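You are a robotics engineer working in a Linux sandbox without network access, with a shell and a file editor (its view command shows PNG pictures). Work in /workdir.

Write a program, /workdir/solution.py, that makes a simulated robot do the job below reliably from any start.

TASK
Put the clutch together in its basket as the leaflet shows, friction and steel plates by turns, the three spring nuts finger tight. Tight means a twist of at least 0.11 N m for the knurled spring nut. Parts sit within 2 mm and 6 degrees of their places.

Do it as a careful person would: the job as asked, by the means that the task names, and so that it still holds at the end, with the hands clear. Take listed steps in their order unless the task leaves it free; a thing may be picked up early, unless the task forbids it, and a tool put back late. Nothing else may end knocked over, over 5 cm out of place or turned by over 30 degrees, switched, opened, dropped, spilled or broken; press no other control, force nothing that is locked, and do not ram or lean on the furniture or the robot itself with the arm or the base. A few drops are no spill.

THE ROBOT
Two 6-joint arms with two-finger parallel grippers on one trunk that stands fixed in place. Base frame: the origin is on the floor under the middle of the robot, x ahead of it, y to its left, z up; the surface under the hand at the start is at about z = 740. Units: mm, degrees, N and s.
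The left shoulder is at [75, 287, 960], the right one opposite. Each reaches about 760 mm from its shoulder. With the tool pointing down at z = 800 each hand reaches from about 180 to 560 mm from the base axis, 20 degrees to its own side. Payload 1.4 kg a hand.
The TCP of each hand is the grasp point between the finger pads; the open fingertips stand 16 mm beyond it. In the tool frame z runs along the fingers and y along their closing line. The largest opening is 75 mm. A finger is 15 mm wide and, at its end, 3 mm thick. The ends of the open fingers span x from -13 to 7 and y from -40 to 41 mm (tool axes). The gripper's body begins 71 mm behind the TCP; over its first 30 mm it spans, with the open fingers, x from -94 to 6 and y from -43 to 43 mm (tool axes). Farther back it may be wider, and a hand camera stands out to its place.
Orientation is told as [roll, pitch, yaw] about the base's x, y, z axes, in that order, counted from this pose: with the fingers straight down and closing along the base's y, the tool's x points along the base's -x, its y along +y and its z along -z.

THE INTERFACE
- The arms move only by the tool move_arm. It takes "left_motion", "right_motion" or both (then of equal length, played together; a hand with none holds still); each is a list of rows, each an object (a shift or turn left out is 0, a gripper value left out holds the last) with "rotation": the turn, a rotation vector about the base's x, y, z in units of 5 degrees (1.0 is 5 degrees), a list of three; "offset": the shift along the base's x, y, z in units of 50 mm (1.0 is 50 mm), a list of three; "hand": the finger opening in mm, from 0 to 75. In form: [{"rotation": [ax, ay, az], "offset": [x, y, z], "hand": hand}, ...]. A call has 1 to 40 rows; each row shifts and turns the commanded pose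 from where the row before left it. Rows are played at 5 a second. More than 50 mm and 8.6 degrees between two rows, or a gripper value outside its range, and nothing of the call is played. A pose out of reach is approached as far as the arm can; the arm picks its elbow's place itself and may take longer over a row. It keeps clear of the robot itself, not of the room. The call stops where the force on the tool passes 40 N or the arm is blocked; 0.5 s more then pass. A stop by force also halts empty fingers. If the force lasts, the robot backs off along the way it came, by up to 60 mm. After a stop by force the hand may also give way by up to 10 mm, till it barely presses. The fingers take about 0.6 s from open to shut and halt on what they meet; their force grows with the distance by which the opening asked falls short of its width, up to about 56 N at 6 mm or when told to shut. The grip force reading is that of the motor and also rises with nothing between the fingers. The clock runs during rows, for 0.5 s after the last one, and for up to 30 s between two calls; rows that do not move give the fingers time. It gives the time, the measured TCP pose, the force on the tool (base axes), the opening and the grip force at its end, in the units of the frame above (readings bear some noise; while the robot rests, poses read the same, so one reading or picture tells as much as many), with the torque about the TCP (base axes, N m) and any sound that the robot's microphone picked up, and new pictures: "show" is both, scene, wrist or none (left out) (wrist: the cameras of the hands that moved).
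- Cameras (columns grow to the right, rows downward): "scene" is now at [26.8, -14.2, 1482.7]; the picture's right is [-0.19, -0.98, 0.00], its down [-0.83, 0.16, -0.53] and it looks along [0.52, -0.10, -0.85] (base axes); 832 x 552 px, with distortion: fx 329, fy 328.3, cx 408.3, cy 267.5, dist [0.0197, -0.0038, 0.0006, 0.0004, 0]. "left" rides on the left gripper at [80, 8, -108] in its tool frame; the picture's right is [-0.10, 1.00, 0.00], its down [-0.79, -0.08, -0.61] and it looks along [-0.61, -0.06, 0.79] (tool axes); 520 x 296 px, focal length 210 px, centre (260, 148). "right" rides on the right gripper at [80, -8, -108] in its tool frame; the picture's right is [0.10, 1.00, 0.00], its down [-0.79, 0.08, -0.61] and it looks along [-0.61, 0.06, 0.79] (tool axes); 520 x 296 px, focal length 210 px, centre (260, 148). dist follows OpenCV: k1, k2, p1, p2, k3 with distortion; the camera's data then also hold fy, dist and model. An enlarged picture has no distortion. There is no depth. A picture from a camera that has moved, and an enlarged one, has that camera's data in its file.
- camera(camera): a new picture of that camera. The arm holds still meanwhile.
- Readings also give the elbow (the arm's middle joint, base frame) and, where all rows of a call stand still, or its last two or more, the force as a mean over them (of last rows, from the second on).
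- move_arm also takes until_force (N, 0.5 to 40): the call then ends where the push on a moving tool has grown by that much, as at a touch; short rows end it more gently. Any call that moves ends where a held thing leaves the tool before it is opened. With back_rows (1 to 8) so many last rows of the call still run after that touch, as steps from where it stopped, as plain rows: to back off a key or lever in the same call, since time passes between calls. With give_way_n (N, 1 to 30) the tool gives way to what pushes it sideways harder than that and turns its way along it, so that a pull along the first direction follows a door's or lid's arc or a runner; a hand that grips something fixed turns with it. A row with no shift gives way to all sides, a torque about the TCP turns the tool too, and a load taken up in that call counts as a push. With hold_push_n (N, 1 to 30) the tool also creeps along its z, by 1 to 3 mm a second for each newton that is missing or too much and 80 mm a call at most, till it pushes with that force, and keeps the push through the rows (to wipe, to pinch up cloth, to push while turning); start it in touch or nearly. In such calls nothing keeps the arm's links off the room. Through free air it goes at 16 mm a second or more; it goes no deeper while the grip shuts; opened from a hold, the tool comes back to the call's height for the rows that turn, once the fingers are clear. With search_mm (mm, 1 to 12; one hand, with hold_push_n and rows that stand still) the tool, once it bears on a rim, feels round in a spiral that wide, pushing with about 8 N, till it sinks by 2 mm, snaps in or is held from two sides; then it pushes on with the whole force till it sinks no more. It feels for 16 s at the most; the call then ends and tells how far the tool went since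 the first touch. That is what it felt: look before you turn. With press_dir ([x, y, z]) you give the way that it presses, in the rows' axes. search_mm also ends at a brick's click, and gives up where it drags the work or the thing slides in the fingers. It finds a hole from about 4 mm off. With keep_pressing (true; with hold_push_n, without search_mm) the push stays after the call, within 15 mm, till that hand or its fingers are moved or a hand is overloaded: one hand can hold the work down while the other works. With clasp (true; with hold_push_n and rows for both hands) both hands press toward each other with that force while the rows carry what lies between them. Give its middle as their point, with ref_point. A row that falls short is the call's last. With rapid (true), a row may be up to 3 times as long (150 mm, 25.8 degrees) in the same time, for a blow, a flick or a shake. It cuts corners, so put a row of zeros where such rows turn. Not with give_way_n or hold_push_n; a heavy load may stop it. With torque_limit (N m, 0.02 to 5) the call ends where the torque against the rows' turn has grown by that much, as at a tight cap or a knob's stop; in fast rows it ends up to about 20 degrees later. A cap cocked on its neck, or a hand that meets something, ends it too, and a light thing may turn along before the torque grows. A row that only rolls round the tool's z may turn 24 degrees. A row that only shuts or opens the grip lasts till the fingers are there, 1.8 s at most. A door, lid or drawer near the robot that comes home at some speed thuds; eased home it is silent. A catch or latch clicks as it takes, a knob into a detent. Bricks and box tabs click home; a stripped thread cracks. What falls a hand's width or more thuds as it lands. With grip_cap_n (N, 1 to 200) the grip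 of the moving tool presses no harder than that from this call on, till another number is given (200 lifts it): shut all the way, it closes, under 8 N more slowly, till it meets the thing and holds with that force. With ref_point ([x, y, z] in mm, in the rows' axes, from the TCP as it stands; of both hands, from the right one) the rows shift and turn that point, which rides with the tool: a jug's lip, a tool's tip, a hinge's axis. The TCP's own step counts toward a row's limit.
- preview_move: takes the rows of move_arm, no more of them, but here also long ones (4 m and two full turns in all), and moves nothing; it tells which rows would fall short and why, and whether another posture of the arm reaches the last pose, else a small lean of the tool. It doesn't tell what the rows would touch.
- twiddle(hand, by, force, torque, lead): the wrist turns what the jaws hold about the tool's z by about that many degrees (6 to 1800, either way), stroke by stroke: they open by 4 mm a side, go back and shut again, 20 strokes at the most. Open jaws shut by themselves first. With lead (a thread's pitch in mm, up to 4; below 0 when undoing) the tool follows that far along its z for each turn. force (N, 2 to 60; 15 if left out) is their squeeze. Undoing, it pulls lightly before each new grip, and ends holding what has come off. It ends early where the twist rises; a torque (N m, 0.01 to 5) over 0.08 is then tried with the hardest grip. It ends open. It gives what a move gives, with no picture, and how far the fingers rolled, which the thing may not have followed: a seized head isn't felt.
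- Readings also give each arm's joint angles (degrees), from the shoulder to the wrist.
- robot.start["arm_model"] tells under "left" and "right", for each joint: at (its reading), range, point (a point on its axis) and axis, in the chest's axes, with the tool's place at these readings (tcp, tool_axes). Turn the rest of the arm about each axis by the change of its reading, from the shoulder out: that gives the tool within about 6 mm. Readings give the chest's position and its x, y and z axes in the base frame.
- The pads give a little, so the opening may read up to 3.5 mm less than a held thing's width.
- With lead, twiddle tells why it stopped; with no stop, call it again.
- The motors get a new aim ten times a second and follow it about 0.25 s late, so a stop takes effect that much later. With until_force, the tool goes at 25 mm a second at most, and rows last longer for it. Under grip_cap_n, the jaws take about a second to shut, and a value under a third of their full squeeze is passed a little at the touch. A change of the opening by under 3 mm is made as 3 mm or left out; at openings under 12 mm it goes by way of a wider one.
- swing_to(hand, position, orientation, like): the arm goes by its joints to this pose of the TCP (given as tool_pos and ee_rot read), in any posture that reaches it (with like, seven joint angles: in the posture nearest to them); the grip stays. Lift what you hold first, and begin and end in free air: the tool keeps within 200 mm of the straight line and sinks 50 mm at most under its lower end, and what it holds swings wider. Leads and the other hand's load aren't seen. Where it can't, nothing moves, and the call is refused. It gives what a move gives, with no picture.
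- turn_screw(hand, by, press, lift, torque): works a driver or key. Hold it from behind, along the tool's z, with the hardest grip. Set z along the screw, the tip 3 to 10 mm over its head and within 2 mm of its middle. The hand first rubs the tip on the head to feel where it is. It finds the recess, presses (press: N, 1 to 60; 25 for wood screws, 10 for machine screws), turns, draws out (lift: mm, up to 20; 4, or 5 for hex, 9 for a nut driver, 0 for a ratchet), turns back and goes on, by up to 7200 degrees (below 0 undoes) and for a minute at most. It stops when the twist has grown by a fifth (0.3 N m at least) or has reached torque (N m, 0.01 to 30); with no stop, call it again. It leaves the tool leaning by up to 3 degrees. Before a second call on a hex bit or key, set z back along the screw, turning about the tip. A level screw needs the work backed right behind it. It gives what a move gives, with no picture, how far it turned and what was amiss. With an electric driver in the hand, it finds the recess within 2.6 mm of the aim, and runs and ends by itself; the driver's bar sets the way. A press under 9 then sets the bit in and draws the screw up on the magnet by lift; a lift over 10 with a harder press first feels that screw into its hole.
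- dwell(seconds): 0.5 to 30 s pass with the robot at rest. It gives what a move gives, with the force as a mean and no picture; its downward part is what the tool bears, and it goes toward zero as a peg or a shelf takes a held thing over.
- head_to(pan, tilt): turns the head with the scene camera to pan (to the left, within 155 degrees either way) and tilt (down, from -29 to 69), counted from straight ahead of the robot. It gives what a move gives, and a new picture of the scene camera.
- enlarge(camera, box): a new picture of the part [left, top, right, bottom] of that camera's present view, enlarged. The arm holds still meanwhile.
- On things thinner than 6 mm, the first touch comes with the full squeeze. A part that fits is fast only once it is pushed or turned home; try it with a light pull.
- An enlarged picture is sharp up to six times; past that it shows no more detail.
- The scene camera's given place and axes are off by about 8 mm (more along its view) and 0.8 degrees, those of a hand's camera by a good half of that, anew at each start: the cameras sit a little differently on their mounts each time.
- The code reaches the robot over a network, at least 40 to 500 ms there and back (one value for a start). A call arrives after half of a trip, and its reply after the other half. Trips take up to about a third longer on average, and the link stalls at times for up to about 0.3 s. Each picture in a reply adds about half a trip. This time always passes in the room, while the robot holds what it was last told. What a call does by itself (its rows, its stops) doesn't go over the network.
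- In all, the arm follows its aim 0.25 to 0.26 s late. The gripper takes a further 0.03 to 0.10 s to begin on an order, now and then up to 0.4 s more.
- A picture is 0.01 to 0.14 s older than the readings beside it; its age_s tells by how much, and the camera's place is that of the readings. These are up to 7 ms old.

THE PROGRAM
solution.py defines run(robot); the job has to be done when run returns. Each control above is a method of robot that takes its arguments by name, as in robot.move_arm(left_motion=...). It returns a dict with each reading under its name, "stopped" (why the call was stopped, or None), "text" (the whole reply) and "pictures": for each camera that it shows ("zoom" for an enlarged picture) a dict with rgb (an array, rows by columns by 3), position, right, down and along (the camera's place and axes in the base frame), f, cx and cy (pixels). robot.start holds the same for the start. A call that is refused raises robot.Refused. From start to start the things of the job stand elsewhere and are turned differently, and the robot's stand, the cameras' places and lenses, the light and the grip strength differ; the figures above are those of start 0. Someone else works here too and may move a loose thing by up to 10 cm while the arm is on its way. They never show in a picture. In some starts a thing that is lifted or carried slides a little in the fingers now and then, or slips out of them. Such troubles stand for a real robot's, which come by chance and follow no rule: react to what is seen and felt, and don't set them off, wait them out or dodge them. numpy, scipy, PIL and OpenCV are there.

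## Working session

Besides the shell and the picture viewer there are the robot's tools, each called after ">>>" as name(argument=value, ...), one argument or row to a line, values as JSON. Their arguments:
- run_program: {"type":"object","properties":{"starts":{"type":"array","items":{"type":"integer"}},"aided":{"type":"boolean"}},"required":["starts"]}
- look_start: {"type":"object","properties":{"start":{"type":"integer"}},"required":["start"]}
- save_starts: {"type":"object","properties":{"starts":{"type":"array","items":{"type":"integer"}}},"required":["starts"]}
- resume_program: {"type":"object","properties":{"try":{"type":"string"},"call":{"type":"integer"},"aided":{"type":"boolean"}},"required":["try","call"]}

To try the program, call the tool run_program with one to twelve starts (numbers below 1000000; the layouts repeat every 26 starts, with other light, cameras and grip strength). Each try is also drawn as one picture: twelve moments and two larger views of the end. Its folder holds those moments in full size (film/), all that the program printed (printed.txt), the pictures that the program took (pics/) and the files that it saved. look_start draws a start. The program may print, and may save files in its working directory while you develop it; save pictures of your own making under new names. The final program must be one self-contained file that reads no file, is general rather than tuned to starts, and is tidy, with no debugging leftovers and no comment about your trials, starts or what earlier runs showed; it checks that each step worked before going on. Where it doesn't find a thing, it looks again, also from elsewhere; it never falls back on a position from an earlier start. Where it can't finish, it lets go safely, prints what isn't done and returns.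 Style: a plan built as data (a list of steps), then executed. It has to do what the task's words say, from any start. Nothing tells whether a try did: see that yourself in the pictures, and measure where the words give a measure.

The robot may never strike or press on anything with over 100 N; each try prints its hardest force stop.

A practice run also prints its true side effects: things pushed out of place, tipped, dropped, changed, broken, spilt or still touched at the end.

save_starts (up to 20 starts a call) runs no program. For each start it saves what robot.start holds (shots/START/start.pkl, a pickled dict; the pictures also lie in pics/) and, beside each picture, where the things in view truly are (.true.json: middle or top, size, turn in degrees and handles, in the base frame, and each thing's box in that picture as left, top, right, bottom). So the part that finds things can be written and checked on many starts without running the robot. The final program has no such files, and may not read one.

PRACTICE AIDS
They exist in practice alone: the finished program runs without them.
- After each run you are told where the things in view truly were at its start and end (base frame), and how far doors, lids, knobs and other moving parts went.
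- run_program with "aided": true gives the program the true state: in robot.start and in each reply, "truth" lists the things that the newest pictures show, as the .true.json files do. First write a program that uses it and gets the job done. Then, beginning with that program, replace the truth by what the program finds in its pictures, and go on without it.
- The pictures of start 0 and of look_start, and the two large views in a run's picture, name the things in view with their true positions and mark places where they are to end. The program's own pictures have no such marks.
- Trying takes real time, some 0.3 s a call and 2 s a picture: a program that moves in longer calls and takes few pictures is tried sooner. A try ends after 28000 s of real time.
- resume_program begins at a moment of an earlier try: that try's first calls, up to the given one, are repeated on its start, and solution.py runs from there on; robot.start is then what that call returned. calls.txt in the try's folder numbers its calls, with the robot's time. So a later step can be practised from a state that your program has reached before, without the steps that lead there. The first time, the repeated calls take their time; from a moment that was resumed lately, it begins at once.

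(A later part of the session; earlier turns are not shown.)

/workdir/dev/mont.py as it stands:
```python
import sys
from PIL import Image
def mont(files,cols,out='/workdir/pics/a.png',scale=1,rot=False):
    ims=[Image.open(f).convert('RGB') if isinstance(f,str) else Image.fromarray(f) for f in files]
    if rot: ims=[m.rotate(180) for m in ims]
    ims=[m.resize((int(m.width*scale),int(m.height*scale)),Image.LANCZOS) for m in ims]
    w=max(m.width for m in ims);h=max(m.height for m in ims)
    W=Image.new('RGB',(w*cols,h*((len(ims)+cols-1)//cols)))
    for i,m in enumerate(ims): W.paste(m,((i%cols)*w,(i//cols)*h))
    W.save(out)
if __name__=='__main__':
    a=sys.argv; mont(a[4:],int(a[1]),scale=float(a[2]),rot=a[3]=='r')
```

```bash
cd /workdir; cat src/c_belief.py src/d_vision.py
```

```text
# ---------------------------------------------------------------------------------------------------- joint estimate

class Belief:
    """The joint uncertainty of all links, kept by a Kalman filter."""

    def __init__(self):
        self.cov, self.links = np.zeros((0, 0)), []

    def admit(self, link, size):
        self.links.append(link)
        self.cov = np.pad(self.cov, (0, size))
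        return slice(len(self.cov) - size, len(self.cov))

    def learn(self, camera, sightings):
        """Takes in sightings: (link, its frame in the camera's, the information and the pull of the picture on it)."""
        links, frames, informations, pulls = zip(*sightings)
        H = np.zeros((6 * len(links),) * 2)
        for i, information in enumerate(informations):
            H[6 * i:6 * i + 6, 6 * i:6 * i + 6] = information
        done = np.zeros(len(self.cov))
        for _ in range(3):
            now, rates = zip(*[link.seen_from(camera) for link in links])
            J = np.vstack(rates)
            off = np.concatenate([gap(a, b) for a, b in zip(frames, now)]) - J @ done
            gain = self.cov @ J.T @ inv(np.eye(len(H)) + H @ J @ self.cov @ J.T)
            step = gain @ (np.concatenate(pulls) - H @ off) - done
            for link in self.links:
                link.absorb(step[link.at])
            done += step
        self.cov = self.cov - gain @ H @ J @ self.cov
        self.cov = (self.cov + self.cov.T) / 2


class Link:
    """A frame that rides on a parent, at a place known up to sigma along and about its own axes."""

    def __init__(self, belief, parent, local, sigma, shape=None):
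        self.belief, self.shape = belief, shape
        self.at = belief.admit(self, len(sigma))
        self.hang(parent, local, sigma)

    def hang(self, parent, local, sigma):
        self.parent, self.local = parent, local
        self.loosen(sigma, keep=0.0)

    def loosen(self, sigma, keep=1.0):
        cov = self.belief.cov
        cov[self.at] *= keep
        cov[:, self.at] *= keep
        cov[self.at, self.at] += np.diag(np.square(sigma))

    def absorb(self, step):
        self.local = self.local @ moved(np.eye(4), step)

    def own_rates(self):
        return turned(self.local[:3, :3], np.eye(6))

    @property
    def T(self):
        return self.local if self.parent is None else self.parent.T @ self.local

    @property
    def place(self):
        return self.T[:3, 3]

    def state(self):
        """The frame, and its rates of motion with each unknown."""
        T, rates = self.parent.state() if self.parent else (np.eye(4), np.zeros((6, len(self.belief.cov))))
        rates = carried(rates, T[:3, :3] @ self.local[:3, 3])
        rates[:, self.at] = turned(T[:3, :3], self.own_rates())
        return T @ self.local, rates

    def seen_from(self, other):
        (A, a), (B, b) = other.state(), self.state()
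        return inv(A) @ B, turned(A[:3, :3].T, b - carried(a, B[:3, 3] - A[:3, 3]))

    def doubt(self, other):
        """How far the place relative to another link may be off, as a standard deviation."""
        J = self.seen_from(other)[1][:3]
        return math.sqrt(np.linalg.eigvalsh(J @ self.belief.cov @ J.T)[-1])


# ------------------------------------------------------------------------------------------------------------ vision

def told_frame(picture):
    u, _, v = np.linalg.svd(np.c_[picture['right'], picture['down'], picture['along']])
    return frame(picture['position'], u @ v)


class View:
    """A picture without distortion, and the edges in it."""

    def __init__(self, picture, camera):
        self.rgb, self.camera = picture['rgb'], camera
        self.image = cv2.GaussianBlur(np.sqrt(self.rgb.astype('f4') + 8) * 16, (0, 0), 0.9)
        self.f = np.array([picture['f'], picture.get('fy', picture['f'])])
        self.centre = np.array([picture['cx'], picture['cy']]) - 0.5
        self.maps = []

    def pixel(self, points):
        """Where points given in the camera's frame are shown."""
        return self.centre + self.f * points[..., :2] / np.maximum(points[..., 2:], 1)

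    def within(self, uv, margin):
        return ((uv > margin) & (uv < np.array(self.image.shape[1::-1]) - 1 - margin)).all(-1)

    def peaks(self, uv, normal, reach):
        """Offsets and strengths of the three clearest edges across each point."""
        s = np.arange(-reach - 2, reach + 3)
        total = 0
        for t in (-1.5, 0, 1.5):
            xy = ((uv + t * normal[:, ::-1] * [-1, 1])[:, None] + s[:, None] * normal[:, None]).astype('f4')
            total = total + cv2.remap(self.image, xy[..., 0], xy[..., 1], cv2.INTER_LINEAR, borderMode=cv2.BORDER_REPLICATE)
        slope = norm(total[:, 2:] - total[:, :-2], axis=2) / (6 * math.sqrt(3))
        a, b, c = slope[:, :-2], slope[:, 1:-1], slope[:, 2:]
        nearby = cv2.dilate(slope, np.ones((1, 9), 'u1'))[:, 1:-1]
        strength = np.where((b >= a) & (b > c) & (b > 0.3 * nearby) & (b > 1), b, 0)
        offset = s[2:-2] + np.clip(0.5 * (a - c) / np.minimum(a - 2 * b + c, -1e-6), -1, 1)
        k = np.argsort(-strength, axis=1)[:, :3]
        return np.take_along_axis(offset, k, 1), np.take_along_axis(strength, k, 1)

    def edge_maps(self):
        """How clearly an edge runs through each place of the picture at half size, for eight directions."""
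        if not self.maps:
            gx, gy = (cv2.Sobel(self.image, cv2.CV_32F, a, 1 - a) / 8 for a in (1, 0))
            xx, xy, yy = (gx * gx).mean(2), (gx * gy).mean(2), (gy * gy).mean(2)
            for i in range(8):
                c, s = math.cos(i * math.pi / 8), math.sin(i * math.pi / 8)
                g = np.maximum(c * c * xx + 2 * c * s * xy + s * s * yy, 0)
                m = cv2.GaussianBlur((g / (xx + yy + 1e-6)) ** 4 * g / (g + 6), (0, 0), 1.6)
                m = cv2.resize(m, None, fx=0.5, fy=0.5, interpolation=cv2.INTER_AREA)
                self.maps.append(m - 0.7 * cv2.blur(m, (15, 15)))
        return self.maps

    def slide(self, uv, normal, reach):
        """The mean edge score of these points for each shift within reach, and the shifts."""
        r = int(reach / 2) + 1
        way = np.round(np.arctan2(normal[:, 1], normal[:, 0]) / math.pi * 8).astype(int) % 8
        score = np.zeros((2 * r + 1, 2 * r + 1), 'f4')
        inside = self.within(uv, 0)
        for i, m in enumerate(self.edge_maps()):
            m = cv2.copyMakeBorder(m, r, r + 1, r, r + 1, cv2.BORDER_CONSTANT, value=0)
            for u, v in np.round(uv[(way == i) & inside] / 2 - 0.25).astype(int):
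                score += m[v:v + 2 * r + 1, u:u + 2 * r + 1]
        steps = 2.0 * np.arange(-r, r + 1)
        return score / max(inside.sum(), 0.7 * len(uv), 1), np.stack(np.meshgrid(steps, steps), -1)


class Fit:
    """Lays the outlines of some bodies onto a view. They move with z, which the belief holds to be standard normal."""
    FLOOR = np.diag([0.06, 0.06, 0.25, 0.15, 0.15, 0.15]) ** 2

    def __init__(self, view, bodies, screens=()):
        self.view, self.count = view, len(bodies)
        self.links = list(bodies) + [s for s in screens if s not in bodies]
        self.start, rates = zip(*[link.seen_from(view.camera) for link in self.links])
        cov = np.vstack(rates) @ view.camera.belief.cov @ np.vstack(rates[:self.count]).T
        spread, ways = np.linalg.eigh(cov[:6 * self.count])
        self.basis = (cov @ ways[:, spread > 1e-5] / np.sqrt(spread[spread > 1e-5])).reshape(len(self.links), 6, -1)
        self.z = np.zeros(self.basis.shape[2])
        self.seen, self.score = {}, 0.0

    def frame(self, i):
        return moved(self.start[i], self.basis[i] @ self.z)

    def select(self, most):
        """Picks about so many edge points of each body that nothing hides."""
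        frames = [self.frame(i) for i in range(len(self.links))]
        backs = [inv(T) for T in frames]
        self.seen = {}
        for i, body in enumerate(self.links[:self.count]):
            points, along, outward = body.shape.outline(backs[i][:3, 3])
            probes = put(frames[i], points + 0.35 * outward)
            k = np.flatnonzero(self.view.within(self.view.pixel(probes), 3) & (probes[:, 2] > 30))
            k = k[::1 + len(k) // (2 * most)]
            for link, back in zip(self.links, backs):
                if link is not body or outward.any():
                    k = k[~link.shape.hides(put(back, probes[k]), back[:3, 3])]
            if len(k) >= 12:
                self.seen[i] = points[k], along[k]

    def project(self, i):
        """The edge points of a body in the camera's frame and in the picture, and their normals there."""
        T = self.frame(i)
        points = put(T, self.seen[i][0])
        uv = self.view.pixel(points)
        along = self.view.pixel(points + 0.1 * self.seen[i][1] @ T[:3, :3].T) - uv
        return points, uv, unit(along[:, ::-1] * [1, -1])

    def rates(self, i, points, normal):
        """How many pixels the points go along normal as the body moves."""
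        n = normal * self.view.f / points[:, 2:]
        pull = np.c_[n, -(n * points[:, :2]).sum(1) / points[:, 2]]
        return np.c_[pull, np.cross(points - self.frame(i)[:3, 3], pull) * DEG]

    def match(self, i, sigma):
        """The information and the pull that the edges within about sigma pixels give, and how well each point matches."""
        points, uv, normal = self.project(i)
        offset, strength = self.view.peaks(uv, normal, int(2 * sigma + 2))
        weight = strength / (strength + 3) * np.exp(-offset ** 2 / (2 * sigma ** 2))
        best = np.arange(len(weight)), weight.argmax(1)
        J = self.rates(i, points, normal)
        weighted = J.T * weight[best] * 4 / (2 + sigma) ** 2
        return weighted @ J, weighted @ offset[best], weight[best]

    def refine(self, sigmas):
        for sigma in sigmas:
            H, g = np.eye(len(self.z)), -self.z
            for i in self.seen:
                information, pull, _ = self.match(i, sigma)
                H, g = H + self.basis[i].T @ information @ self.basis[i], g + self.basis[i].T @ pull
            self.z = self.z + np.linalg.solve(H, g)

    def rate(self):
        matches = {self.links[i]: self.match(i, 0.9)[2] for i in self.seen}
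        self.scores = {body: float(m.mean()) for body, m in matches.items()}
        self.score = float(np.concatenate(list(matches.values())).mean()) if matches else 0.0
        return self.score

    def guesses(self, tries):
        """Random draws of z, each slid to where its outline meets most edges; the best first."""
        rng, found = np.random.default_rng(0), []
        for attempt in range(tries):
            fresh = attempt <= tries / 2
            around = 0 * self.z if fresh else max(found, key=lambda f: f[0])[1]
            points = {i: self.project(i)[0] for i in self.seen}
            drift = np.array([np.vstack([self.rates(i, p, np.tile(axis, (len(p), 1))) @ self.basis[i]
                                         for i, p in points.items()]).mean(0) for axis in np.eye(2)])
            spread = drift @ drift.T + 4 * np.eye(2)
            follow = drift.T @ inv(spread)
            z = rng.normal(size=len(self.z)) * (0 if attempt == 0 else 1.1 if fresh else 0.5)
            self.z = z = around + z - follow @ drift @ z
            uv, normal = (np.vstack(a) for a in zip(*[self.project(i)[1:] for i in self.seen]))
            thin = 1 + len(uv) // 350
            reach = min(130, 3.3 * math.sqrt(spread.diagonal().max())) if fresh else 12
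            score, shift = self.view.slide(uv[::thin], normal[::thin], reach)
            whole = shift + drift @ z
            score = score * (1 - 0.012 * ((whole @ inv(spread)) * whole).sum(-1))
            k = np.unravel_index(score.argmax(), score.shape)
            found.append((float(score[k]), z + follow @ shift[k]))
        return [z for _, z in sorted(found, key=lambda f: -f[0])]

    def search(self):
        """Finds the best z and returns its score, from 0 to 1. The less is known, the more guesses are tried."""
        self.select(250)
        if not self.seen:
            return self.rate()
        play = max(norm(self.rates(i, *self.project(i)[::2]) @ self.basis[i], axis=1).mean() for i in self.seen)
        starts = [self.z] + (self.guesses(int(np.clip(2 * play, 6, 40)))[:1 if play < 4 else 3] if play > 1.5 else [])
        results = []
        for self.z in starts:
            self.select(300)
            self.refine((3, 3, 2, 2) if play > 3 else (2, 1.5))
            if play > 3:
                self.select(300)
            self.refine((1.5, 1.2, 1))
            results.append((self.rate() - 0.001 * self.z @ self.z, self.z, self.seen))
        _, self.z, self.seen = max(results, key=lambda r: r[0])
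        return self.rate()

    def commit(self):
        """Hands what the picture tells to the belief."""
        sightings = []
        for i in self.seen:
            information, pull, _ = self.match(i, 1.0)
            soften = inv(np.eye(6) + information @ self.FLOOR)
            sightings.append((self.links[i], self.frame(i), soften @ information, soften @ pull))
        self.view.camera.belief.learn(self.view.camera, sightings)
```

```bash
cd /workdir; cat src/e_arm.py src/f_cell.py
```

```text
# -------------------------------------------------------------------------------------------------------------- arms

class Chain:
    """The six moving joints of an arm, as its model tells them."""
    USED = [0, 1, 3, 4, 5, 6]

    def __init__(self, model, chest):
        self.at, self.range = np.array(model['at'])[self.USED], np.array(model['range'], float)[self.USED]
        self.points = put(chest, np.array(model['point'])[self.USED])
        self.axes = unit(np.array(model['axis'])[self.USED]) @ chest[:3, :3].T
        u, _, v = np.linalg.svd(np.array(model['tool_axes']).T)
        self.tool = chest @ frame(model['tcp'], u @ v)
        self.range[2, 0] = 6.0

    def forward(self, q):
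        """The tool's frame and its rates of motion with each joint."""
        R, t, points, axes = np.eye(3), np.zeros(3), [], []
        for point, axis, angle in zip(self.points, self.axes, q - self.at):
            points.append(R @ point + t)
            axes.append(R @ axis)
            R = R @ rotation(axis * angle)
            t = points[-1] - R @ point
        T = frame(t, R) @ self.tool
        return T, np.vstack([np.cross(axes, T[:3, 3] - points).T * DEG, np.transpose(axes)])

    def inverse(self, goal, q):
        """The joint angles nearest to reaching goal, and what is missing."""
        weight = np.array([1, 1, 1, 3.5, 3.5, 3.5])
        for _ in range(25):
            T, J = self.forward(q)
            miss, J = gap(T, goal) * weight, J * weight[:, None]
            step = np.linalg.solve(J.T @ J + 0.003 * np.eye(6), J.T @ miss)
            q, before = np.clip(q + step * min(1, 30 / (np.abs(step).max() + 1e-9)), *self.range.T), q
            if np.abs(q - before).max() < 0.003:
                break
        return q, norm(miss)


class Joints(Link):
    """Where the joints truly bring the tool: each has an offset, sags under its load and lags by its play."""
    SIGMA = [3.0] * 6 + [0, 0.5, 0.5, 0.5, 0.3, 0] + [0.06] * 6

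    def __init__(self, belief, base, chain):
        super().__init__(belief, base, np.eye(4), self.SIGMA)
        self.chain, self.origin = chain, inv(base.local)
        self.errors = np.r_[np.zeros(12), -0.16, 0, 0, 0, -0.08, -0.08]
        self.q, self.side = chain.at, np.zeros(6)

    def side_at(self, q):
        """Against which side of its play each joint lies after going to q, from -1 to 1."""
        return np.clip(self.side + (q - self.q) / 0.18, -1, 1)

    def effects(self, q, side):
        T, J = self.chain.forward(q)
        load = carried(J, T[:3, :3] @ [-44, 0, -130])[2] / 5
        return np.hstack([np.eye(6), np.diag(load), np.diag(side)])

    def follow(self, q):
        self.side, self.q = self.side_at(q), q
        self.absorb(0)

    def absorb(self, step):
        self.errors = self.errors + step
        effects = self.effects(self.q, self.side)
        T, J = self.chain.forward(self.q + effects @ self.errors)
        self.local, self.rates = self.origin @ T, J @ effects

    def own_rates(self):
        return self.rates


class Arm:
    """One arm, steered joint by joint so that the friction of each can be made up for."""
    SCATTER = np.array([0.14, 0.25, 0.25, 0.25, 0.15, 0.15])
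    UNMODELLED = np.array([0.6, 0.6, 0.6, 0.2, 0.2, 0.2])

    def __init__(self, robot, belief, side):
        self.robot, self.side, self.reading = robot, side, robot.start
        chest = frame(robot.start['chest position'], np.transpose(robot.start['chest axes']))
        self.chain = Chain(robot.start['arm_model'][side], chest)
        self.foot = self.chain.points[0]
        self.base = Link(belief, None, frame(self.foot), [12, 12, 12, 1, 1, 1])
        self.joints = Joints(belief, self.base, self.chain)
        self.hand = Link(belief, self.joints, np.eye(4), self.UNMODELLED, Fingers())
        self.lens = robot.start['pictures'][side]
        self.camera = Link(belief, self.hand, inv(self.told()) @ told_frame(self.lens), [4.5] * 3 + [0.5] * 3)
        self.friction, self.bias = np.array([0.2, 1.15, 0.42, 0.7, 0.55, 0.55]), np.array([0, 0, 0.1, 0.3, 0, 0])
        self.command, self.held = self.told(), None
        self.read(robot.start)

    def told(self):
        roll, pitch, yaw = self.reading[self.side + '_ee_rot']
        return frame(self.reading[self.side + '_tool_pos'], tool_axes(yaw, -pitch, roll))

    @property
    def q(self):
        return self.joints.q

    @property
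    def width(self):
        return self.hand.shape.width

    def read(self, reading):
        self.reading = reading
        q = self.chain.inverse(self.told(), np.array(reading[self.side + '_joint angles'])[Chain.USED])[0]
        keep = math.exp(-norm(q - self.q) / 25) if norm(q - self.q) > 0.02 else 1.0
        self.joints.follow(q)
        self.hand.local = moved(np.eye(4), keep * gap(np.eye(4), self.hand.local))
        self.hand.loosen(math.sqrt(1 - keep ** 2) * (self.UNMODELLED + 0.3), keep)
        self.hand.shape.width = reading[self.side + '_width']

    def solve(self, goal, near=None):
        """The joint readings at which the hand is at goal, and what is missing."""
        seed = self.q if near is None else near
        q, miss = self.chain.inverse(inv(self.base.T @ self.joints.origin) @ goal @ inv(self.hand.local), seed)
        rough = q - self.joints.effects(q, self.joints.side) @ self.joints.errors
        return q - self.joints.effects(rough, self.joints.side_at(rough)) @ self.joints.errors, miss

    def play(self, commands, width=None, **options):
        """Sends the joints through these angles, one row each where the limits allow."""
        rows = []
        for q in commands:
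            T = self.chain.forward(q)[0]
            motion, self.command = gap(self.command, T), T
            n = int(1 + max(norm(motion[:3]) / 48, norm(motion[3:]) / 8.4))
            rows += [{'offset': list(motion[:3] / 50 / n), 'rotation': list(motion[3:] / 5 / n)}] * n
        self.send(rows if width is None else [dict(row, hand=float(width)) for row in rows], **options)

    def send(self, rows, **options):
        for i in range(0, len(rows), 40):
            self.read(self.robot.move_arm(**{self.side + '_motion': rows[i:i + 40]}, **options))
            if self.reading['stopped']:
                self.command = self.told()
                break

    def drive(self, path, width=None, free=True):
        """Takes the joints along a path, leading each by its friction. In free air that lead is learnt anew."""
        commands, before, way = [], self.q, np.zeros(6)
        for q in path:
            way = np.where(np.abs(q - before) > 0.005, np.sign(q - before), way)
            way = way * (np.abs(np.array(path) - self.q).max(0) > 0.03)
            commands.append(q + self.bias + self.friction * way)
            before = q
        self.play(commands, width)
        if free and not self.reading['stopped']:
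            short = np.clip(path[-1] - self.q, -0.8, 0.8) * np.abs(way)
            self.bias += 0.35 * short
            self.friction = np.clip(self.friction + 0.1 * short * way, 0.1, 2.0)

    def glide(self, *goals, pace=25.0, width=None, free=True):
        """Moves the hand along straight lines through the goals, by pace mm a row."""
        path, here = [self.q], self.hand.T
        for goal in goals:
            motion = gap(here, goal)
            n = int(1 + max(norm(motion[:3]), 4 * norm(motion[3:])) / pace)
            for i in range(n):
                path.append(self.solve(moved(here, motion * (i + 1) / n), path[-1])[0])
            here = goal
        self.drive(path[1:], width, free)

    def travel(self, goal, height, width=None):
        """Moves the hand to goal by an arc at a safe height."""
        ends = [raised(T, max(0.0, height - T[2, 3])) for T in (self.hand.T, goal)]
        corners = [self.q] + [self.solve(T)[0] for T in ends + [goal]]
        path = []
        for a, b in zip(corners, corners[1:]):
            motion = gap(self.chain.forward(a)[0], self.chain.forward(b)[0])
            n = int(1 + max(norm(motion[:3]) / 28, norm(motion[3:]) / 6))
            path += [a + (b - a) * (i + 1) / n for i in range(n)]
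        self.drive(path, width)

    def trim(self, now, goal, tolerance):
        """Moves a frame that rides on the hand toward goal, by those joints that promise to leave the least miss."""
        T, J = self.chain.forward(self.q + self.joints.errors[:6])
        J = carried(J, now[:3, 3] - self.hand.place) / np.array(tolerance)[:, None]
        miss, options = gap(now, goal) / tolerance, []
        for chosen in list(itertools.product((0, 1), repeat=6))[1:]:
            A = J * chosen
            step = np.linalg.solve(A.T @ A + 0.02 * np.eye(6), A.T @ miss)
            options.append((norm(miss - A @ step) ** 2 + norm(A * self.SCATTER) ** 2, step))
        step = min(options, key=lambda o: o[0])[1]
        play = -self.joints.errors[12:] * (np.sign(step) - self.joints.side) * (step != 0)
        self.drive([self.q + step + play])

    def grip(self, width, force=200):
        self.send([{'hand': float(width)}] * 2, grip_cap_n=force)


# --------------------------------------------------------------------------------------------------------- work cell

BOARD = 749.0
TIP = np.array([Fingers.FRONT, 0.0, Fingers.Z[-1]])


class Part(Link):
    def __init__(self, belief, kind, parent, local, sigma):
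        super().__init__(belief, parent, local, sigma, SHAPES[kind])
        self.kind = kind


class Cell:
    """The robot, its cameras and the parts, with all that is believed about them."""

    def __init__(self, robot):
        self.robot, self.belief = robot, Belief()
        self.board = Link(self.belief, None, frame(UP * BOARD), [0, 0, 6, 0, 0, 0])
        self.arms = [Arm(robot, self.belief, side) for side in ('left', 'right')]
        self.lens = robot.start['pictures']['scene']
        self.scene = Link(self.belief, None, told_frame(self.lens), [8, 8, 12, 0.7, 0.7, 0.7])
        self.parts = []

    def add(self, kind, T, sigma):
        self.parts.append(Part(self.belief, kind, self.board, inv(self.board.T) @ T, sigma))
        return self.parts[-1]

    def picture(self, arm, links, margin=4.0):
        """An enlarged picture of these links, by the arm's camera or, with no arm, by the scene camera."""
        camera, lens, name = (arm.camera, arm.lens, arm.side) if arm else (self.scene, self.lens, 'scene')
        size = np.array(lens['rgb'].shape[1::-1])
        corners = []
        for link in links:
            T = inv(camera.T) @ link.T
            points = put(T, link.shape.outline(inv(T)[:3, 3])[0])
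            uv = points[:, :2] / np.maximum(points[:, 2:], 30) * lens['f'] + [lens['cx'], lens['cy']]
            slack = (margin + 2 * link.doubt(camera)) * lens['f'] / max(T[2, 3], 60)
            corners += [uv.min(0) - slack, uv.max(0) + slack]
        low, high = np.clip(np.min(corners, 0), 0, size), np.clip(np.max(corners, 0), 0, size)
        half = size / 2 * np.clip(((high - low) / size).max(), 1 / 6, 1)
        middle = np.clip((low + high) / 2, half, size - half)
        box = [int(round(v)) for v in (*(middle - half), *(middle + half))]
        return View(self.robot.enlarge(camera=name, box=box)['pictures']['zoom'], camera)

    def fit(self, view, links):
        near = [p for p in self.parts if any(norm(p.place - link.place) < 150 for link in links)]
        fit = Fit(view, links, near + [arm.hand for arm in self.arms])
        fit.search()
        return fit

    def find(self, view, links, least=0.4):
        """Fits the links to the view and, if they are found there, learns from it."""
        fit = self.fit(view, links)
        if fit.score >= least:
            fit.commit()
        return fit.score >= least

    def park(self, arm):
        side = np.sign(arm.foot[1])
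        arm.travel(frame([260, side * 470, BOARD + 240], tool_axes(side * 35, 0)), BOARD + 190)


def hand_at(tip, heading, tilt):
    """The hand's frame that has the leading corner of the fingertips at tip."""
    axes = tool_axes(heading, tilt)
    return frame(tip - axes @ TIP, axes)
```

```bash
cd /workdir; cat src/g_plan.py src/h_handle.py; cat dev/mk.sh dev/dbg.py dev/x2.py
```

```text
# ------------------------------------------------------------------------------------------------------ grip planning

Grip = collections.namedtuple('Grip', 'frame width opening cost')
Move = collections.namedtuple('Move', 'cost arm grip turn drop')
TILTS = (10, 20, 28, 35, 41, 46, 50, 54, 58)
SYMMETRY = {'hub': 120, 'friction plate': 60, 'steel plate': 60, 'pressure plate': 120, 'spring': 15, 'nut': 15}


def pinch(middle, heading, tilt, depth):
    """The hand's frame that has middle between the pads, the fingertips reaching so far below it."""
    slope, height = math.tan(tilt * DEG), min(depth, 6.0)
    ahead = (min(height / slope, 12 * math.cos(tilt * DEG)) - height * slope) / 2
    return hand_at(np.array(middle) - polar(ahead, heading, depth), heading, tilt)


def grips_of(kind):
    """The ways to hold a part, in its own frame."""
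    for tilt in TILTS:
        cost = ((tilt - 25) / 20) ** 2
        if kind == 'hub':
            for k in range(6):
                yield Grip(pinch(polar(11.25 if k % 2 else -11.25, 60 * k, 30), 60 * k, tilt, 6), 48, 60, cost)
        elif kind in ('friction plate', 'steel plate'):
            inner, outer = (41.5, 59.9) if kind == 'friction plate' else (33.75, 54)
            for angle, side in itertools.product(SIX, (-90, 90)):
                site = polar((inner + outer) / 2, angle, 1)
                yield Grip(pinch(site, angle + side, tilt, 6), outer - inner, outer - inner + 10, cost)
        else:
            width, height = {'pressure plate': (15.9, 15), 'spring': (15, 15), 'nut': (18, 9)}[kind]
            for heading, slack in itertools.product(range(0, 360, 15), (12, 6)):
                yield Grip(pinch(UP * height, heading, tilt, 6), width, width + slack, cost + (12 - slack) / 3)


class Planner:
    """Rates poses of the hands by reach and by clearance."""
    CROWDING = {0.0: 30.0, 0.5: 4.0, 1.5: 1.5, 3.0: 0.5, 6.0: 0.0}

    def __init__(self, cell):
        self.cell, self.known = cell, {}

    def strain(self, arm, T):
        """How hard a pose is for the arm; infinite when it is out of reach."""
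        key = (arm.side, *np.round(T[:3].ravel(), 1))
            outward = bearing(T[:3, 3] - arm.foot)
            swing = wrap(bearing(T[:3, 1]) - 90 - outward)
            cost = math.inf
            if abs(swing) < 85 and norm((T[:3, 3] - arm.foot)[:2]) < 770:
                q, miss = arm.solve(T, np.array([outward, 45, 80, 20, 90, 0]))
                room = np.minimum(q - arm.chain.range[:, 0], arm.chain.range[:, 1] - q)
                if miss < 0.5 and room.min() > 6 and q[2] > 18:
                    cost = (swing / 45) ** 2 + (max(0, 50 - q[2]) / 14) ** 2 + (max(0, 18 - room.min()) / 8) ** 2
            self.known[key] = cost

    def crowding(self, T, width, things):
        """How near the hand comes to the board and to things, given as (shape, frame)."""
        points = put(T, Fingers.skin(round(width)))
        if points[:, 2].min() < self.cell.board.place[2] + 0.5:
            return math.inf
        near = [(shape, F) for shape, F in things if norm((F[:3, 3] - T[:3, 3])[:2]) < shape.size + 170]
        return sum(self.CROWDING[shape.clearance(put(inv(F), points))] for shape, F in near)

    def moves(self, part, start, goal, drops, others):
        """The ways to bring a part from start to goal and to let it go there from one of these heights, best first."""
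        found = []
        for arm, grip in itertools.product(self.cell.arms, grips_of(part.kind)):
            take = start @ grip.frame
            cost = grip.cost + self.strain(arm, take)
            if cost < math.inf:
                cost += self.crowding(take, grip.opening, others + [(part.shape, start)])
            for turn in range(0, 360, SYMMETRY[part.kind]) if cost < math.inf else ():
                leave = goal @ upright(yaw=turn) @ grip.frame
                key = (arm.side, 'leave', *np.round(leave[:3].ravel(), 1))
                    self.known[key] = self.leaving(arm, leave, grip, drops, others)
                found.append(Move(cost + self.known[key][0], arm, grip, turn, self.known[key][1]))
        return sorted((m for m in found if m.cost < math.inf), key=lambda m: m.cost)

    def leaving(self, arm, T, grip, drops, others):
        strain = self.strain(arm, raised(T, drops[0]))
        if strain == math.inf:
            return strain, drops[0]
        return min((strain + 0.5 * (drop - drops[0]) + self.crowding(raised(T, drop), grip.width + 4, others), drop)
                   for drop in drops)


# ---------------------------------------------------------------------------------------------------------- handling

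class Mishap(Exception):
    """Something went otherwise than planned; the step has to look again."""


class Handling(Cell):
    """Looking, taking and setting down."""
    SAFE = BOARD + 160
    FINE, COARSE = np.array([0.6, 0.6, 1.5, 0.8, 0.8, 0.7]), np.array([1.2, 1.2, 1.0, 1.5, 1.5, 1.5])

    def sight(self, arm, links):
        """Finds the links in one picture of the arm's camera, and what the hand holds too."""
        arm.hand.loosen([0.6] * 3 + [0.1] * 3)
        view = self.picture(arm, links + [arm.held] * bool(arm.held))
        if arm.held:
            arm.held.loosen([0.15] * 3 + [0.3] * 3)
            if not self.find(view, [arm.held]):
                arm.held.loosen([2, 1, 2, 6, 6, 6])
                if not self.find(view, [arm.held]):
                    raise Mishap(f'the {arm.held.kind} is not seen in the hand')
        if links and not self.find(view, links):
            arm.hand.loosen([3] * 3 + [0.6] * 3)
            if not self.find(view, links):
                raise Mishap(f'the {links[0].kind} is not seen where it was')

    def align(self, arm, link, goal, tolerance, watch, rounds=6):
        """Brings a link that rides on the hand to goal(), by turns of trimming and looking at the watched links."""
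        for attempt in range(rounds):
            self.sight(arm, watch)
            allowed = tolerance * (1 + 0.15 * attempt)
            if norm(gap(link.T, goal()) / allowed) < 1.3:
                return True
            for _ in range(5):
                arm.trim(link.T, goal(), tolerance)
                if norm(gap(link.T, goal()) / allowed) < 1.1:
                    break
        return False

    def take(self, arm, part, grip):
        """Grips the part and lifts it."""
        def goal(height=0.0):
            return raised(part.T @ grip.frame, height)
        above = part.shape.height - put(grip.frame, TIP)[2] + 4
        back = polar(-25, bearing(goal()[:3, 1]) - 90)
        arm.travel(moved(goal(above + 45), np.r_[back, 0, 0, 0]), self.SAFE, grip.opening)
        self.sight(arm, [part])
        arm.glide(goal(above), pace=15)
        self.align(arm, arm.hand, lambda: goal(above), self.COARSE * [1, 1, 2, 1, 1, 1], [part], 3)
        arm.glide(goal(), pace=5)
        self.align(arm, arm.hand, goal, self.COARSE, [part], 3)
        arm.grip(0)
        if abs(arm.width - grip.width + 1.5) > 3:
            raise Mishap(f'the fingers did not close on the {part.kind}')
        local = inv(arm.hand.T) @ part.T
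        local[1, 3] = inv(grip.frame)[1, 3]
        part.hang(arm.hand, local, [1, 0.7, 1, 2.5, 2.5, 2.5])
        arm.held = part
        arm.glide(raised(arm.hand.T, 40), pace=10)
        self.sight(arm, [])

    def carry(self, arm, goal, watch):
        """Brings the held part to goal() from above and lines it up there."""
        part = arm.held
        arm.travel(raised(goal(), 25) @ inv(part.local), self.SAFE)
        self.sight(arm, watch)
        arm.glide(goal() @ inv(part.local), pace=6)
        return self.align(arm, part, goal, self.FINE, watch)

    def let_go(self, arm, parent, local, sigma, opening):
        arm.grip(opening)
        arm.held.hang(parent, local, sigma)
        arm.held = None

    def rub(self, part, seat, watch, radius):
        """Works a part that hangs over its seat to and fro under a fingertip, where it stands highest."""
        planner, others = Planner(self), [(p.shape, p.T) for p in self.parts if p is not part]
        options = []
        for angle, arm, tilt, swing in itertools.product(range(0, 360, 30), self.arms, TILTS[1::2], (-35, 0, 35)):
            spot = polar(radius, angle, part.shape.height)
            heading = bearing(part.place - arm.foot) + swing
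            T = hand_at(put(part.T, spot), heading, tilt)
            cost = planner.strain(arm, T) + ((tilt - 25) / 20) ** 2 - 2 * T[2, 3] + 2 * (T[:3, :3] @ -TIP)[2]
            if cost < math.inf:
                options.append((cost + planner.crowding(raised(T, -3), 2, others), arm, spot, heading, tilt))
        _, arm, spot, heading, tilt = min(options, key=lambda o: o[0])

        def touch(shift):
            return hand_at(put(part.T, spot) + shift, heading, tilt)
        arm.travel(touch(UP * 35), self.SAFE, 0)
        self.sight(arm, watch + [part])
        arm.glide(touch(UP * 4), pace=8)
        self.align(arm, arm.hand, lambda: touch(UP * 4), self.COARSE, watch + [part], 2)
        home = (put(seat, spot) - put(part.T, spot)) * [1, 1, 0]
        loops = [home + polar(r, 45 * i, -3) for i, r in enumerate(np.linspace(0.5, 2.5, 20))]
        arm.glide(touch(UP * -3), *[touch(shift) for shift in loops], pace=2.5, free=False)
        arm.glide(raised(arm.hand.T, 45), pace=10)
        return arm

#!/bin/bash
# mk.sh extra.py ... : builds solution.py from src modules plus extra files
cd /workdir; cat src/[a-z]_*.py "$@" > solution.py; python -m py_compile solution.py

# ---- development hooks
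import pickle, time, os
from PIL import Image
np.set_printoptions(precision=2, suppress=True, linewidth=200)
LOG = open('log.txt', 'w', buffering=1)
def log(*a): print(*a, file=LOG)
def name_of(l): return getattr(l, 'kind', 'fingers')
def pose_of(T): return '(%.1f %.1f %.1f | %.1f lean %.1f)' % (*T[:3, 3], yaw_of(T), lean(T))
COUNT = [0]
def overlay(fit, scale=1):
    im = (255 * (fit.view.rgb / 255.) ** 0.65).astype('u1')
    if scale != 1: im = cv2.resize(im, None, fx=scale, fy=scale, interpolation=cv2.INTER_CUBIC)
    for i in fit.seen:
        for u, v in np.round((fit.project(i)[1] + .5) * scale - .5).astype(int):
            if 0 <= u < im.shape[1] and 0 <= v < im.shape[0]: im[v:v + scale, u:u + scale] = [(0, 255, 255), (255, 0, 255), (0, 255, 0), (255, 0, 0)][i % 4]
    return im[::-1, ::-1] if fit.view.rgb.shape[1] == 520 else im
_fit = Cell.fit
def fit_logged(self, view, links):
    t = time.process_time()
    fit = _fit(self, view, links); COUNT[0] += 1
    Image.fromarray(overlay(fit, 2 if view.rgb.shape[1] == 520 else 1)).save('f%03d.jpg' % COUNT[0], quality=88)
    log('fit', COUNT[0], '%.2f' % fit.score, 'z %.1f' % norm(fit.z), '%.1fs' % (time.process_time() - t),
        *['%s %.2f n%d %s' % (name_of(fit.links[i]), fit.scores[fit.links[i]], len(fit.seen[i][0]), fit.basis[i] @ fit.z) for i in fit.seen])
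    return fit
Cell.fit = fit_logged
def snap(cell, arm, links, name, margin=15):
    v = cell.picture(arm, links, margin)
    im = (255 * (v.rgb / 255.) ** 0.65).astype('u1')
    Image.fromarray(im[::-1, ::-1] if arm else im).save(name + '.png')
KINDS = {'clutch hub': 'hub', 'friction plate': 'friction plate', 'steel clutch plate': 'steel plate', 'pressure plate': 'pressure plate',
         'clutch spring': 'spring', 'knurled spring nut': 'nut', 'clutch basket': 'basket'}
def from_truth(cell):
    r = cell.robot.camera(camera='scene')
    tr = r['truth']; tr = tr['things'] if isinstance(tr, dict) else tr
    tr = tr + [t for t in cell.robot.start['truth'] if 'basket' in t['name']][:1]
    for t in tr:
        k = KINDS.get(t['name'].split(' (')[0])
        if k:
            z = 758 if k in ('friction plate', 'steel plate') else 749
            if z == 758: cell.add('rails', upright([*t['centre'][:2], 749]), [2, 2, .2, .2, .2, 2])
            cell.add(k, upright([*t['centre'][:2], z], t['yaw'] + 90), [2, 2, .2, .2, .2, 0 if k in ('nut', 'spring') else 2])
_send = Arm.send
def send(self, rows, **o):
    _send(self, rows, **o)
    if self.reading['stopped']: log('STOPPED', self.reading['stopped'])
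    for line in self.reading['text'].split('\n'):
        if 'sound' in line or 'hear' in line: log('SOUND', line)
Arm.send = send
def save_state(cell, name):
    robot = cell.robot; cell.robot = None
    for a in cell.arms: a.robot = None
    shapes = [p.shape for p in cell.parts]
    for p in cell.parts: p.shape = None
    pickle.dump(cell, open(name, 'wb'))
    cell.robot = robot
    for a in cell.arms: a.robot = robot
    for p, s in zip(cell.parts, shapes): p.shape = s
_trim = Arm.trim
def trim(self, now, goal, tol):
    log('    trim', gap(now, goal)); _trim(self, now, goal, tol)
Arm.trim = trim
def run(robot):
    cell = Handling(robot); L, R = cell.arms
    for a in cell.arms: cell.park(a)
    from_truth(cell)
    basket = [p for p in cell.parts if p.kind == 'basket'][0]
    cell.find(cell.picture(None, [basket]), [basket])
    for p in cell.parts:
        if p.kind not in ('basket', 'rails'): cell.find(cell.picture(None, [p]), [p])
    nat = lambda a, p: bearing(p - a.foot)
    for a in cell.arms:
        cell.find(cell.picture(a, [a.hand]), [a.hand])
        for back, up, tilt, off in ((130, 110, 15, 0), (60, 70, 35, 25), (40, 50, 45, -25)):
            h = nat(a, basket.place) + off
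            a.travel(hand_at(basket.place + polar(-back, h, 59 + up), h, tilt), BOARD + 170)
            cell.sight(a, [basket])
        cell.park(a)
    hub = [p for p in cell.parts if p.kind == 'hub'][0]
    seq = [('hub', basket, [0, 0, 36], 26, (0,))]
    for k, z, a, b in (('friction plate', 40, 55, 57), ('steel plate', 43.5, 60, 63), ('friction plate', 45.5, 55, 57), ('steel plate', 49, 60, 63), ('friction plate', 51, 57, 60)):
        seq.append((k, basket if k[0] == 'f' else hub, [0, 0, z - 36 * (k[0] == 's')], 62 - z, tuple(np.arange(a, b, 1.5) - z)))
    seq += [('pressure plate', hub, [0, 0, 18.5], 35, (0, 6, 12, 16))] + [('spring', hub, polar(22.5, a, 22.6), 31, (0, 5, 10)) for a in THREE]
    done = []
    def tr(k): return [t for t in robot.camera(camera='scene')['truth'] if KINDS.get(t['name']) == k]
    def check(part, parent, seat):
        part.hang(parent, raised(seat, 5), [.7, .7, 7, 3, 3, 2])
        v = cell.picture(None, [basket]); cell.find(v, [basket]); cell.find(v, [part], .2)
        e = gap(parent.T @ seat, part.T)
        log('RESULT', part.kind, e, [(t['centre'], t['yaw'], t['tilt']) for t in tr(part.kind) if t['centre'][2] > 780])
        return e[2] < 2 and lean(part.T) < 2
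    for k, parent, pos, entry, drops in seq:
      for attempt in range(3):
        pl = Planner(cell); seat = frame(pos)
        part, m = min([(p, m) for p in cell.parts if p.kind == k and p not in done for m in pl.moves(p, p.T, parent.T @ seat, drops, [(o.shape, o.T) for o in cell.parts if o is not p])[:1]], key=lambda x: x[1].cost)
        arm = m.arm; seat = seat @ upright(yaw=m.turn)
        log('=====', k, arm.side, m.cost, m.drop, 'tilt', 180 - lean(m.grip.frame), arm.reading['clock'])
        watch = [basket] + done[:1] + done[1:][-1:]
        was = part.place
        try:
            cell.take(arm, part, m.grip)
            log('in hand', gap(inv(m.grip.frame), part.local), arm.width)
            log('aligned', cell.carry(arm, lambda: raised(parent.T @ seat, entry), watch), gap(parent.T @ seat, part.T))
        except Mishap as e:
            log('MISHAP', e, arm.reading['stopped']); arm.held = None; cell.park(arm)
            others = [p.place for p in cell.parts if p is not part and p.kind == k]
            t = max(tr(k), key=lambda t: min([norm(o[:2] - t['centre'][:2]) for o in others] + [999])); log(t)
            part.hang(cell.board, upright([*t['centre'][:2], t['foot_top_z'][0] - 749], t['yaw'] + 90), [2, 2, 1, 1, 1, 2])
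            continue
        if m.drop < entry - 1:
            arm.glide(raised(parent.T @ seat, m.drop) @ inv(part.local), pace=3, free=False)
            arm.hand.loosen([2] * 3 + [.3] * 3); part.loosen([.5] * 3 + [1.5] * 3)
            try: cell.sight(arm, watch)
            except Mishap as e: log(e)
            log('lowered', gap(parent.T @ seat, part.T), arm.reading[arm.side + '_contact_force'])
        cell.let_go(arm, parent, seat, [.7, .7, 5, 3, 3, 2], m.grip.width + 4)
        arm.glide(raised(arm.hand.T, 45), pace=8)
        done.append(part)
        snap(cell, arm, [part], 'w%d' % len(done))
        cell.park(arm)
        for i in range(3):
            if check(part, parent, seat) or k == 'spring': break
            cell.park(cell.rub(part, parent.T @ seat, watch, 47))
        break
    save_state(cell, 'state.pkl')
```

View /workdir/start0/pics/000_scene.png

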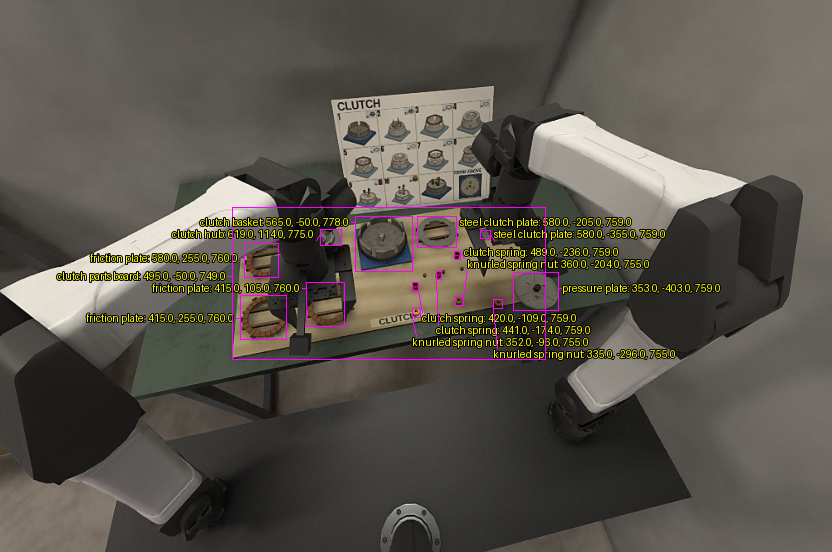

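```bash
cd /workdir; ls runs; ls runs/012_start0 | head -30; grep -v trim runs/012_start0/log.txt | cut -c1-220 | grep -v '^fit' | head -70; cat dev/off.py
```

```text
002_start0
003_start7
004_start0
005_start4
006_start4
007_start4
008_start4
009_start4
010_start4
011_start4
012_start0
012_start4
013_start0
calls.txt
f001.jpg
f002.jpg
f003.jpg
f004.jpg
f005.jpg
f006.jpg
f007.jpg
f008.jpg
f009.jpg
f010.jpg
f011.jpg
f012.jpg
f013.jpg
f014.jpg
f015.jpg
f016.jpg
f017.jpg
f018.jpg
f019.jpg
f020.jpg
f021.jpg
f022.jpg
f023.jpg
f024.jpg
f025.jpg
f026.jpg
f027.jpg
f028.jpg
f029.jpg
===== hub left 1.8586196955460692 0 tilt 41.0 35.3
MISHAP the hub is not seen where it was None
{'name': 'clutch hub', 'centre': [619.0, 114.0, 775.0], 'size': [106.0, 106.0, 51.0], 'yaw': 101.0, 'tilt': 0, 'foot_top_z': [749.0, 800.0]}
===== hub left 1.8694620562980422 0 tilt 41.0 67.0
MISHAP the hub is not seen where it was None
{'name': 'clutch hub', 'centre': [619.0, 114.0, 775.0], 'size': [106.0, 106.0, 51.0], 'yaw': 101.0, 'tilt': 0, 'foot_top_z': [749.0, 800.0]}
===== hub left 1.869831398250812 0 tilt 41.0 81.5
MISHAP the hub is not seen where it was None
{'name': 'clutch hub', 'centre': [619.0, 114.0, 775.0], 'size': [106.0, 106.0, 51.0], 'yaw': 101.0, 'tilt': 0, 'foot_top_z': [749.0, 800.0]}
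===== friction plate left 2.417969902119494 15.0 tilt 28.0 93.6
in hand [-0.09 -0.33 -0.35  0.31  0.14  0.37] 18.0
aligned True [-0.52  0.07 23.32  0.11 -0.08 -0.67]
lowered [-0.58  0.57 18.67  0.13 -0.14 -0.04] [-4.1, 3.1, 4.4]
RESULT friction plate [-0.06  0.91 16.5   1.02  1.66 -0.18] [([564.0, -49.0, 809.0], -150.0, 2)]
RESULT friction plate [-0.04 -0.19 -3.91  0.01  0.38 -0.05] [([565.0, -51.0, 787.0], -150.0, 0)]
===== steel plate right 5.669454365209969 18.0 tilt 50.0 168.6
in hand [-0.18  0.1   0.03 -0.34  0.04 -0.26] 19.0
MISHAP the steel plate is not seen in the hand None
{'name': 'steel clutch plate', 'centre': [286.0, -433.0, 979.0], 'size': [108.0, 108.0, 2.0], 'yaw': -122.0, 'tilt': 48, 'foot_top_z': [935.0, 1022.0]}
===== steel plate right 5.064065469734366 18.0 tilt 50.0 197.8
SOUND heard: thud, thud
MISHAP the steel plate is not seen where it was None
{'name': 'steel clutch plate', 'centre': [162.0, -372.0, 1.0], 'size': [108.0, 108.0, 2.0], 'yaw': 12.0, 'tilt': 0, 'foot_top_z': [0.0, 2.0]}
===== steel plate right 5.590656916418917 18.0 tilt 50.0 205.4
in hand [-0.32  0.03 -0.27 -0.7   0.06 -0.04] 19.0
MISHAP the steel plate is not seen in the hand None
{'name': 'steel clutch plate', 'centre': [284.0, -432.0, 975.0], 'size': [108.0, 108.0, 2.0], 'yaw': -120.0, 'tilt': 49, 'foot_top_z': [929.0, 1020.0]}
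===== friction plate left 2.582058126663564 9.5 tilt 35.0 144.0
in hand [-1.02 -0.3   0.13 -0.29 -0.55 -0.71] 18.0
aligned True [ 0.32 -0.31 16.92 -0.51  0.34  0.16]
lowered [ 1.58 -2.11 14.06 -0.37 -0.3  -1.64] [-3.1, 3.3, 2.6]
RESULT friction plate [ 0.81 -1.76 14.33  0.09  0.23 -2.67] [([565.0, -51.0, 787.0], -150.0, 0), ([566.0, -52.0, 810.0], -153.0, 0)]
RESULT friction plate [ 1.02 -3.19 14.96 -0.07  0.24 -3.19] [([565.0, -51.0, 787.0], -150.0, 0), ([567.0, -54.0, 810.0], -153.0, 0)]
RESULT friction plate [ 1.26 -3.79 15.44 -0.05  0.29 -3.52] [([565.0, -51.0, 787.0], -150.0, 0), ([568.0, -54.0, 810.0], -154.0, 0)]
import os
os.environ['OMP_NUM_THREADS']=os.environ['OPENBLAS_NUM_THREADS']='1'
import glob,pickle,json,time,sys
for f in sorted(glob.glob('/workdir/src/[a-z]_*.py')): exec(compile(open(f).read(),f,'exec'))
sys.path.insert(0,'/workdir/dev')
from mont import mont
np.set_printoptions(precision=2, suppress=True, linewidth=200)
KINDS = {'clutch hub': 'hub', 'friction plate': 'friction plate', 'steel clutch plate': 'steel plate', 'pressure plate': 'pressure plate',
         'clutch spring': 'spring', 'knurled spring nut': 'nut', 'clutch basket': 'basket'}
class Fake:
    def __init__(s,n): s.start=pickle.load(open(f'/workdir/shots/{n}/start.pkl','rb'))
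def truth(n):
    out={}
    for c in('scene','left','right'):
        for t in json.load(open(f'/workdir/shots/{n}/pics/000_{c}.true.json'))['things']: out[t['name'],tuple(t['centre'])]=t
    return list(out.values())
def fake_cell(n,shift=(0,0)):
    cell=Cell(Fake(n))
    for t in truth(n):
        k=KINDS.get(t['name'])
        if k:
            z=758 if k in('friction plate','steel plate') else 749
            p=np.array(t['centre'][:2])+shift
            if z==758: cell.add('rails',upright([*p,749]),[2,2,.2,.2,.2,2])
            cell.add(k,upright([*p,z],t['yaw']+90),[2,2,.2,.2,.2,2])
    return cell
```

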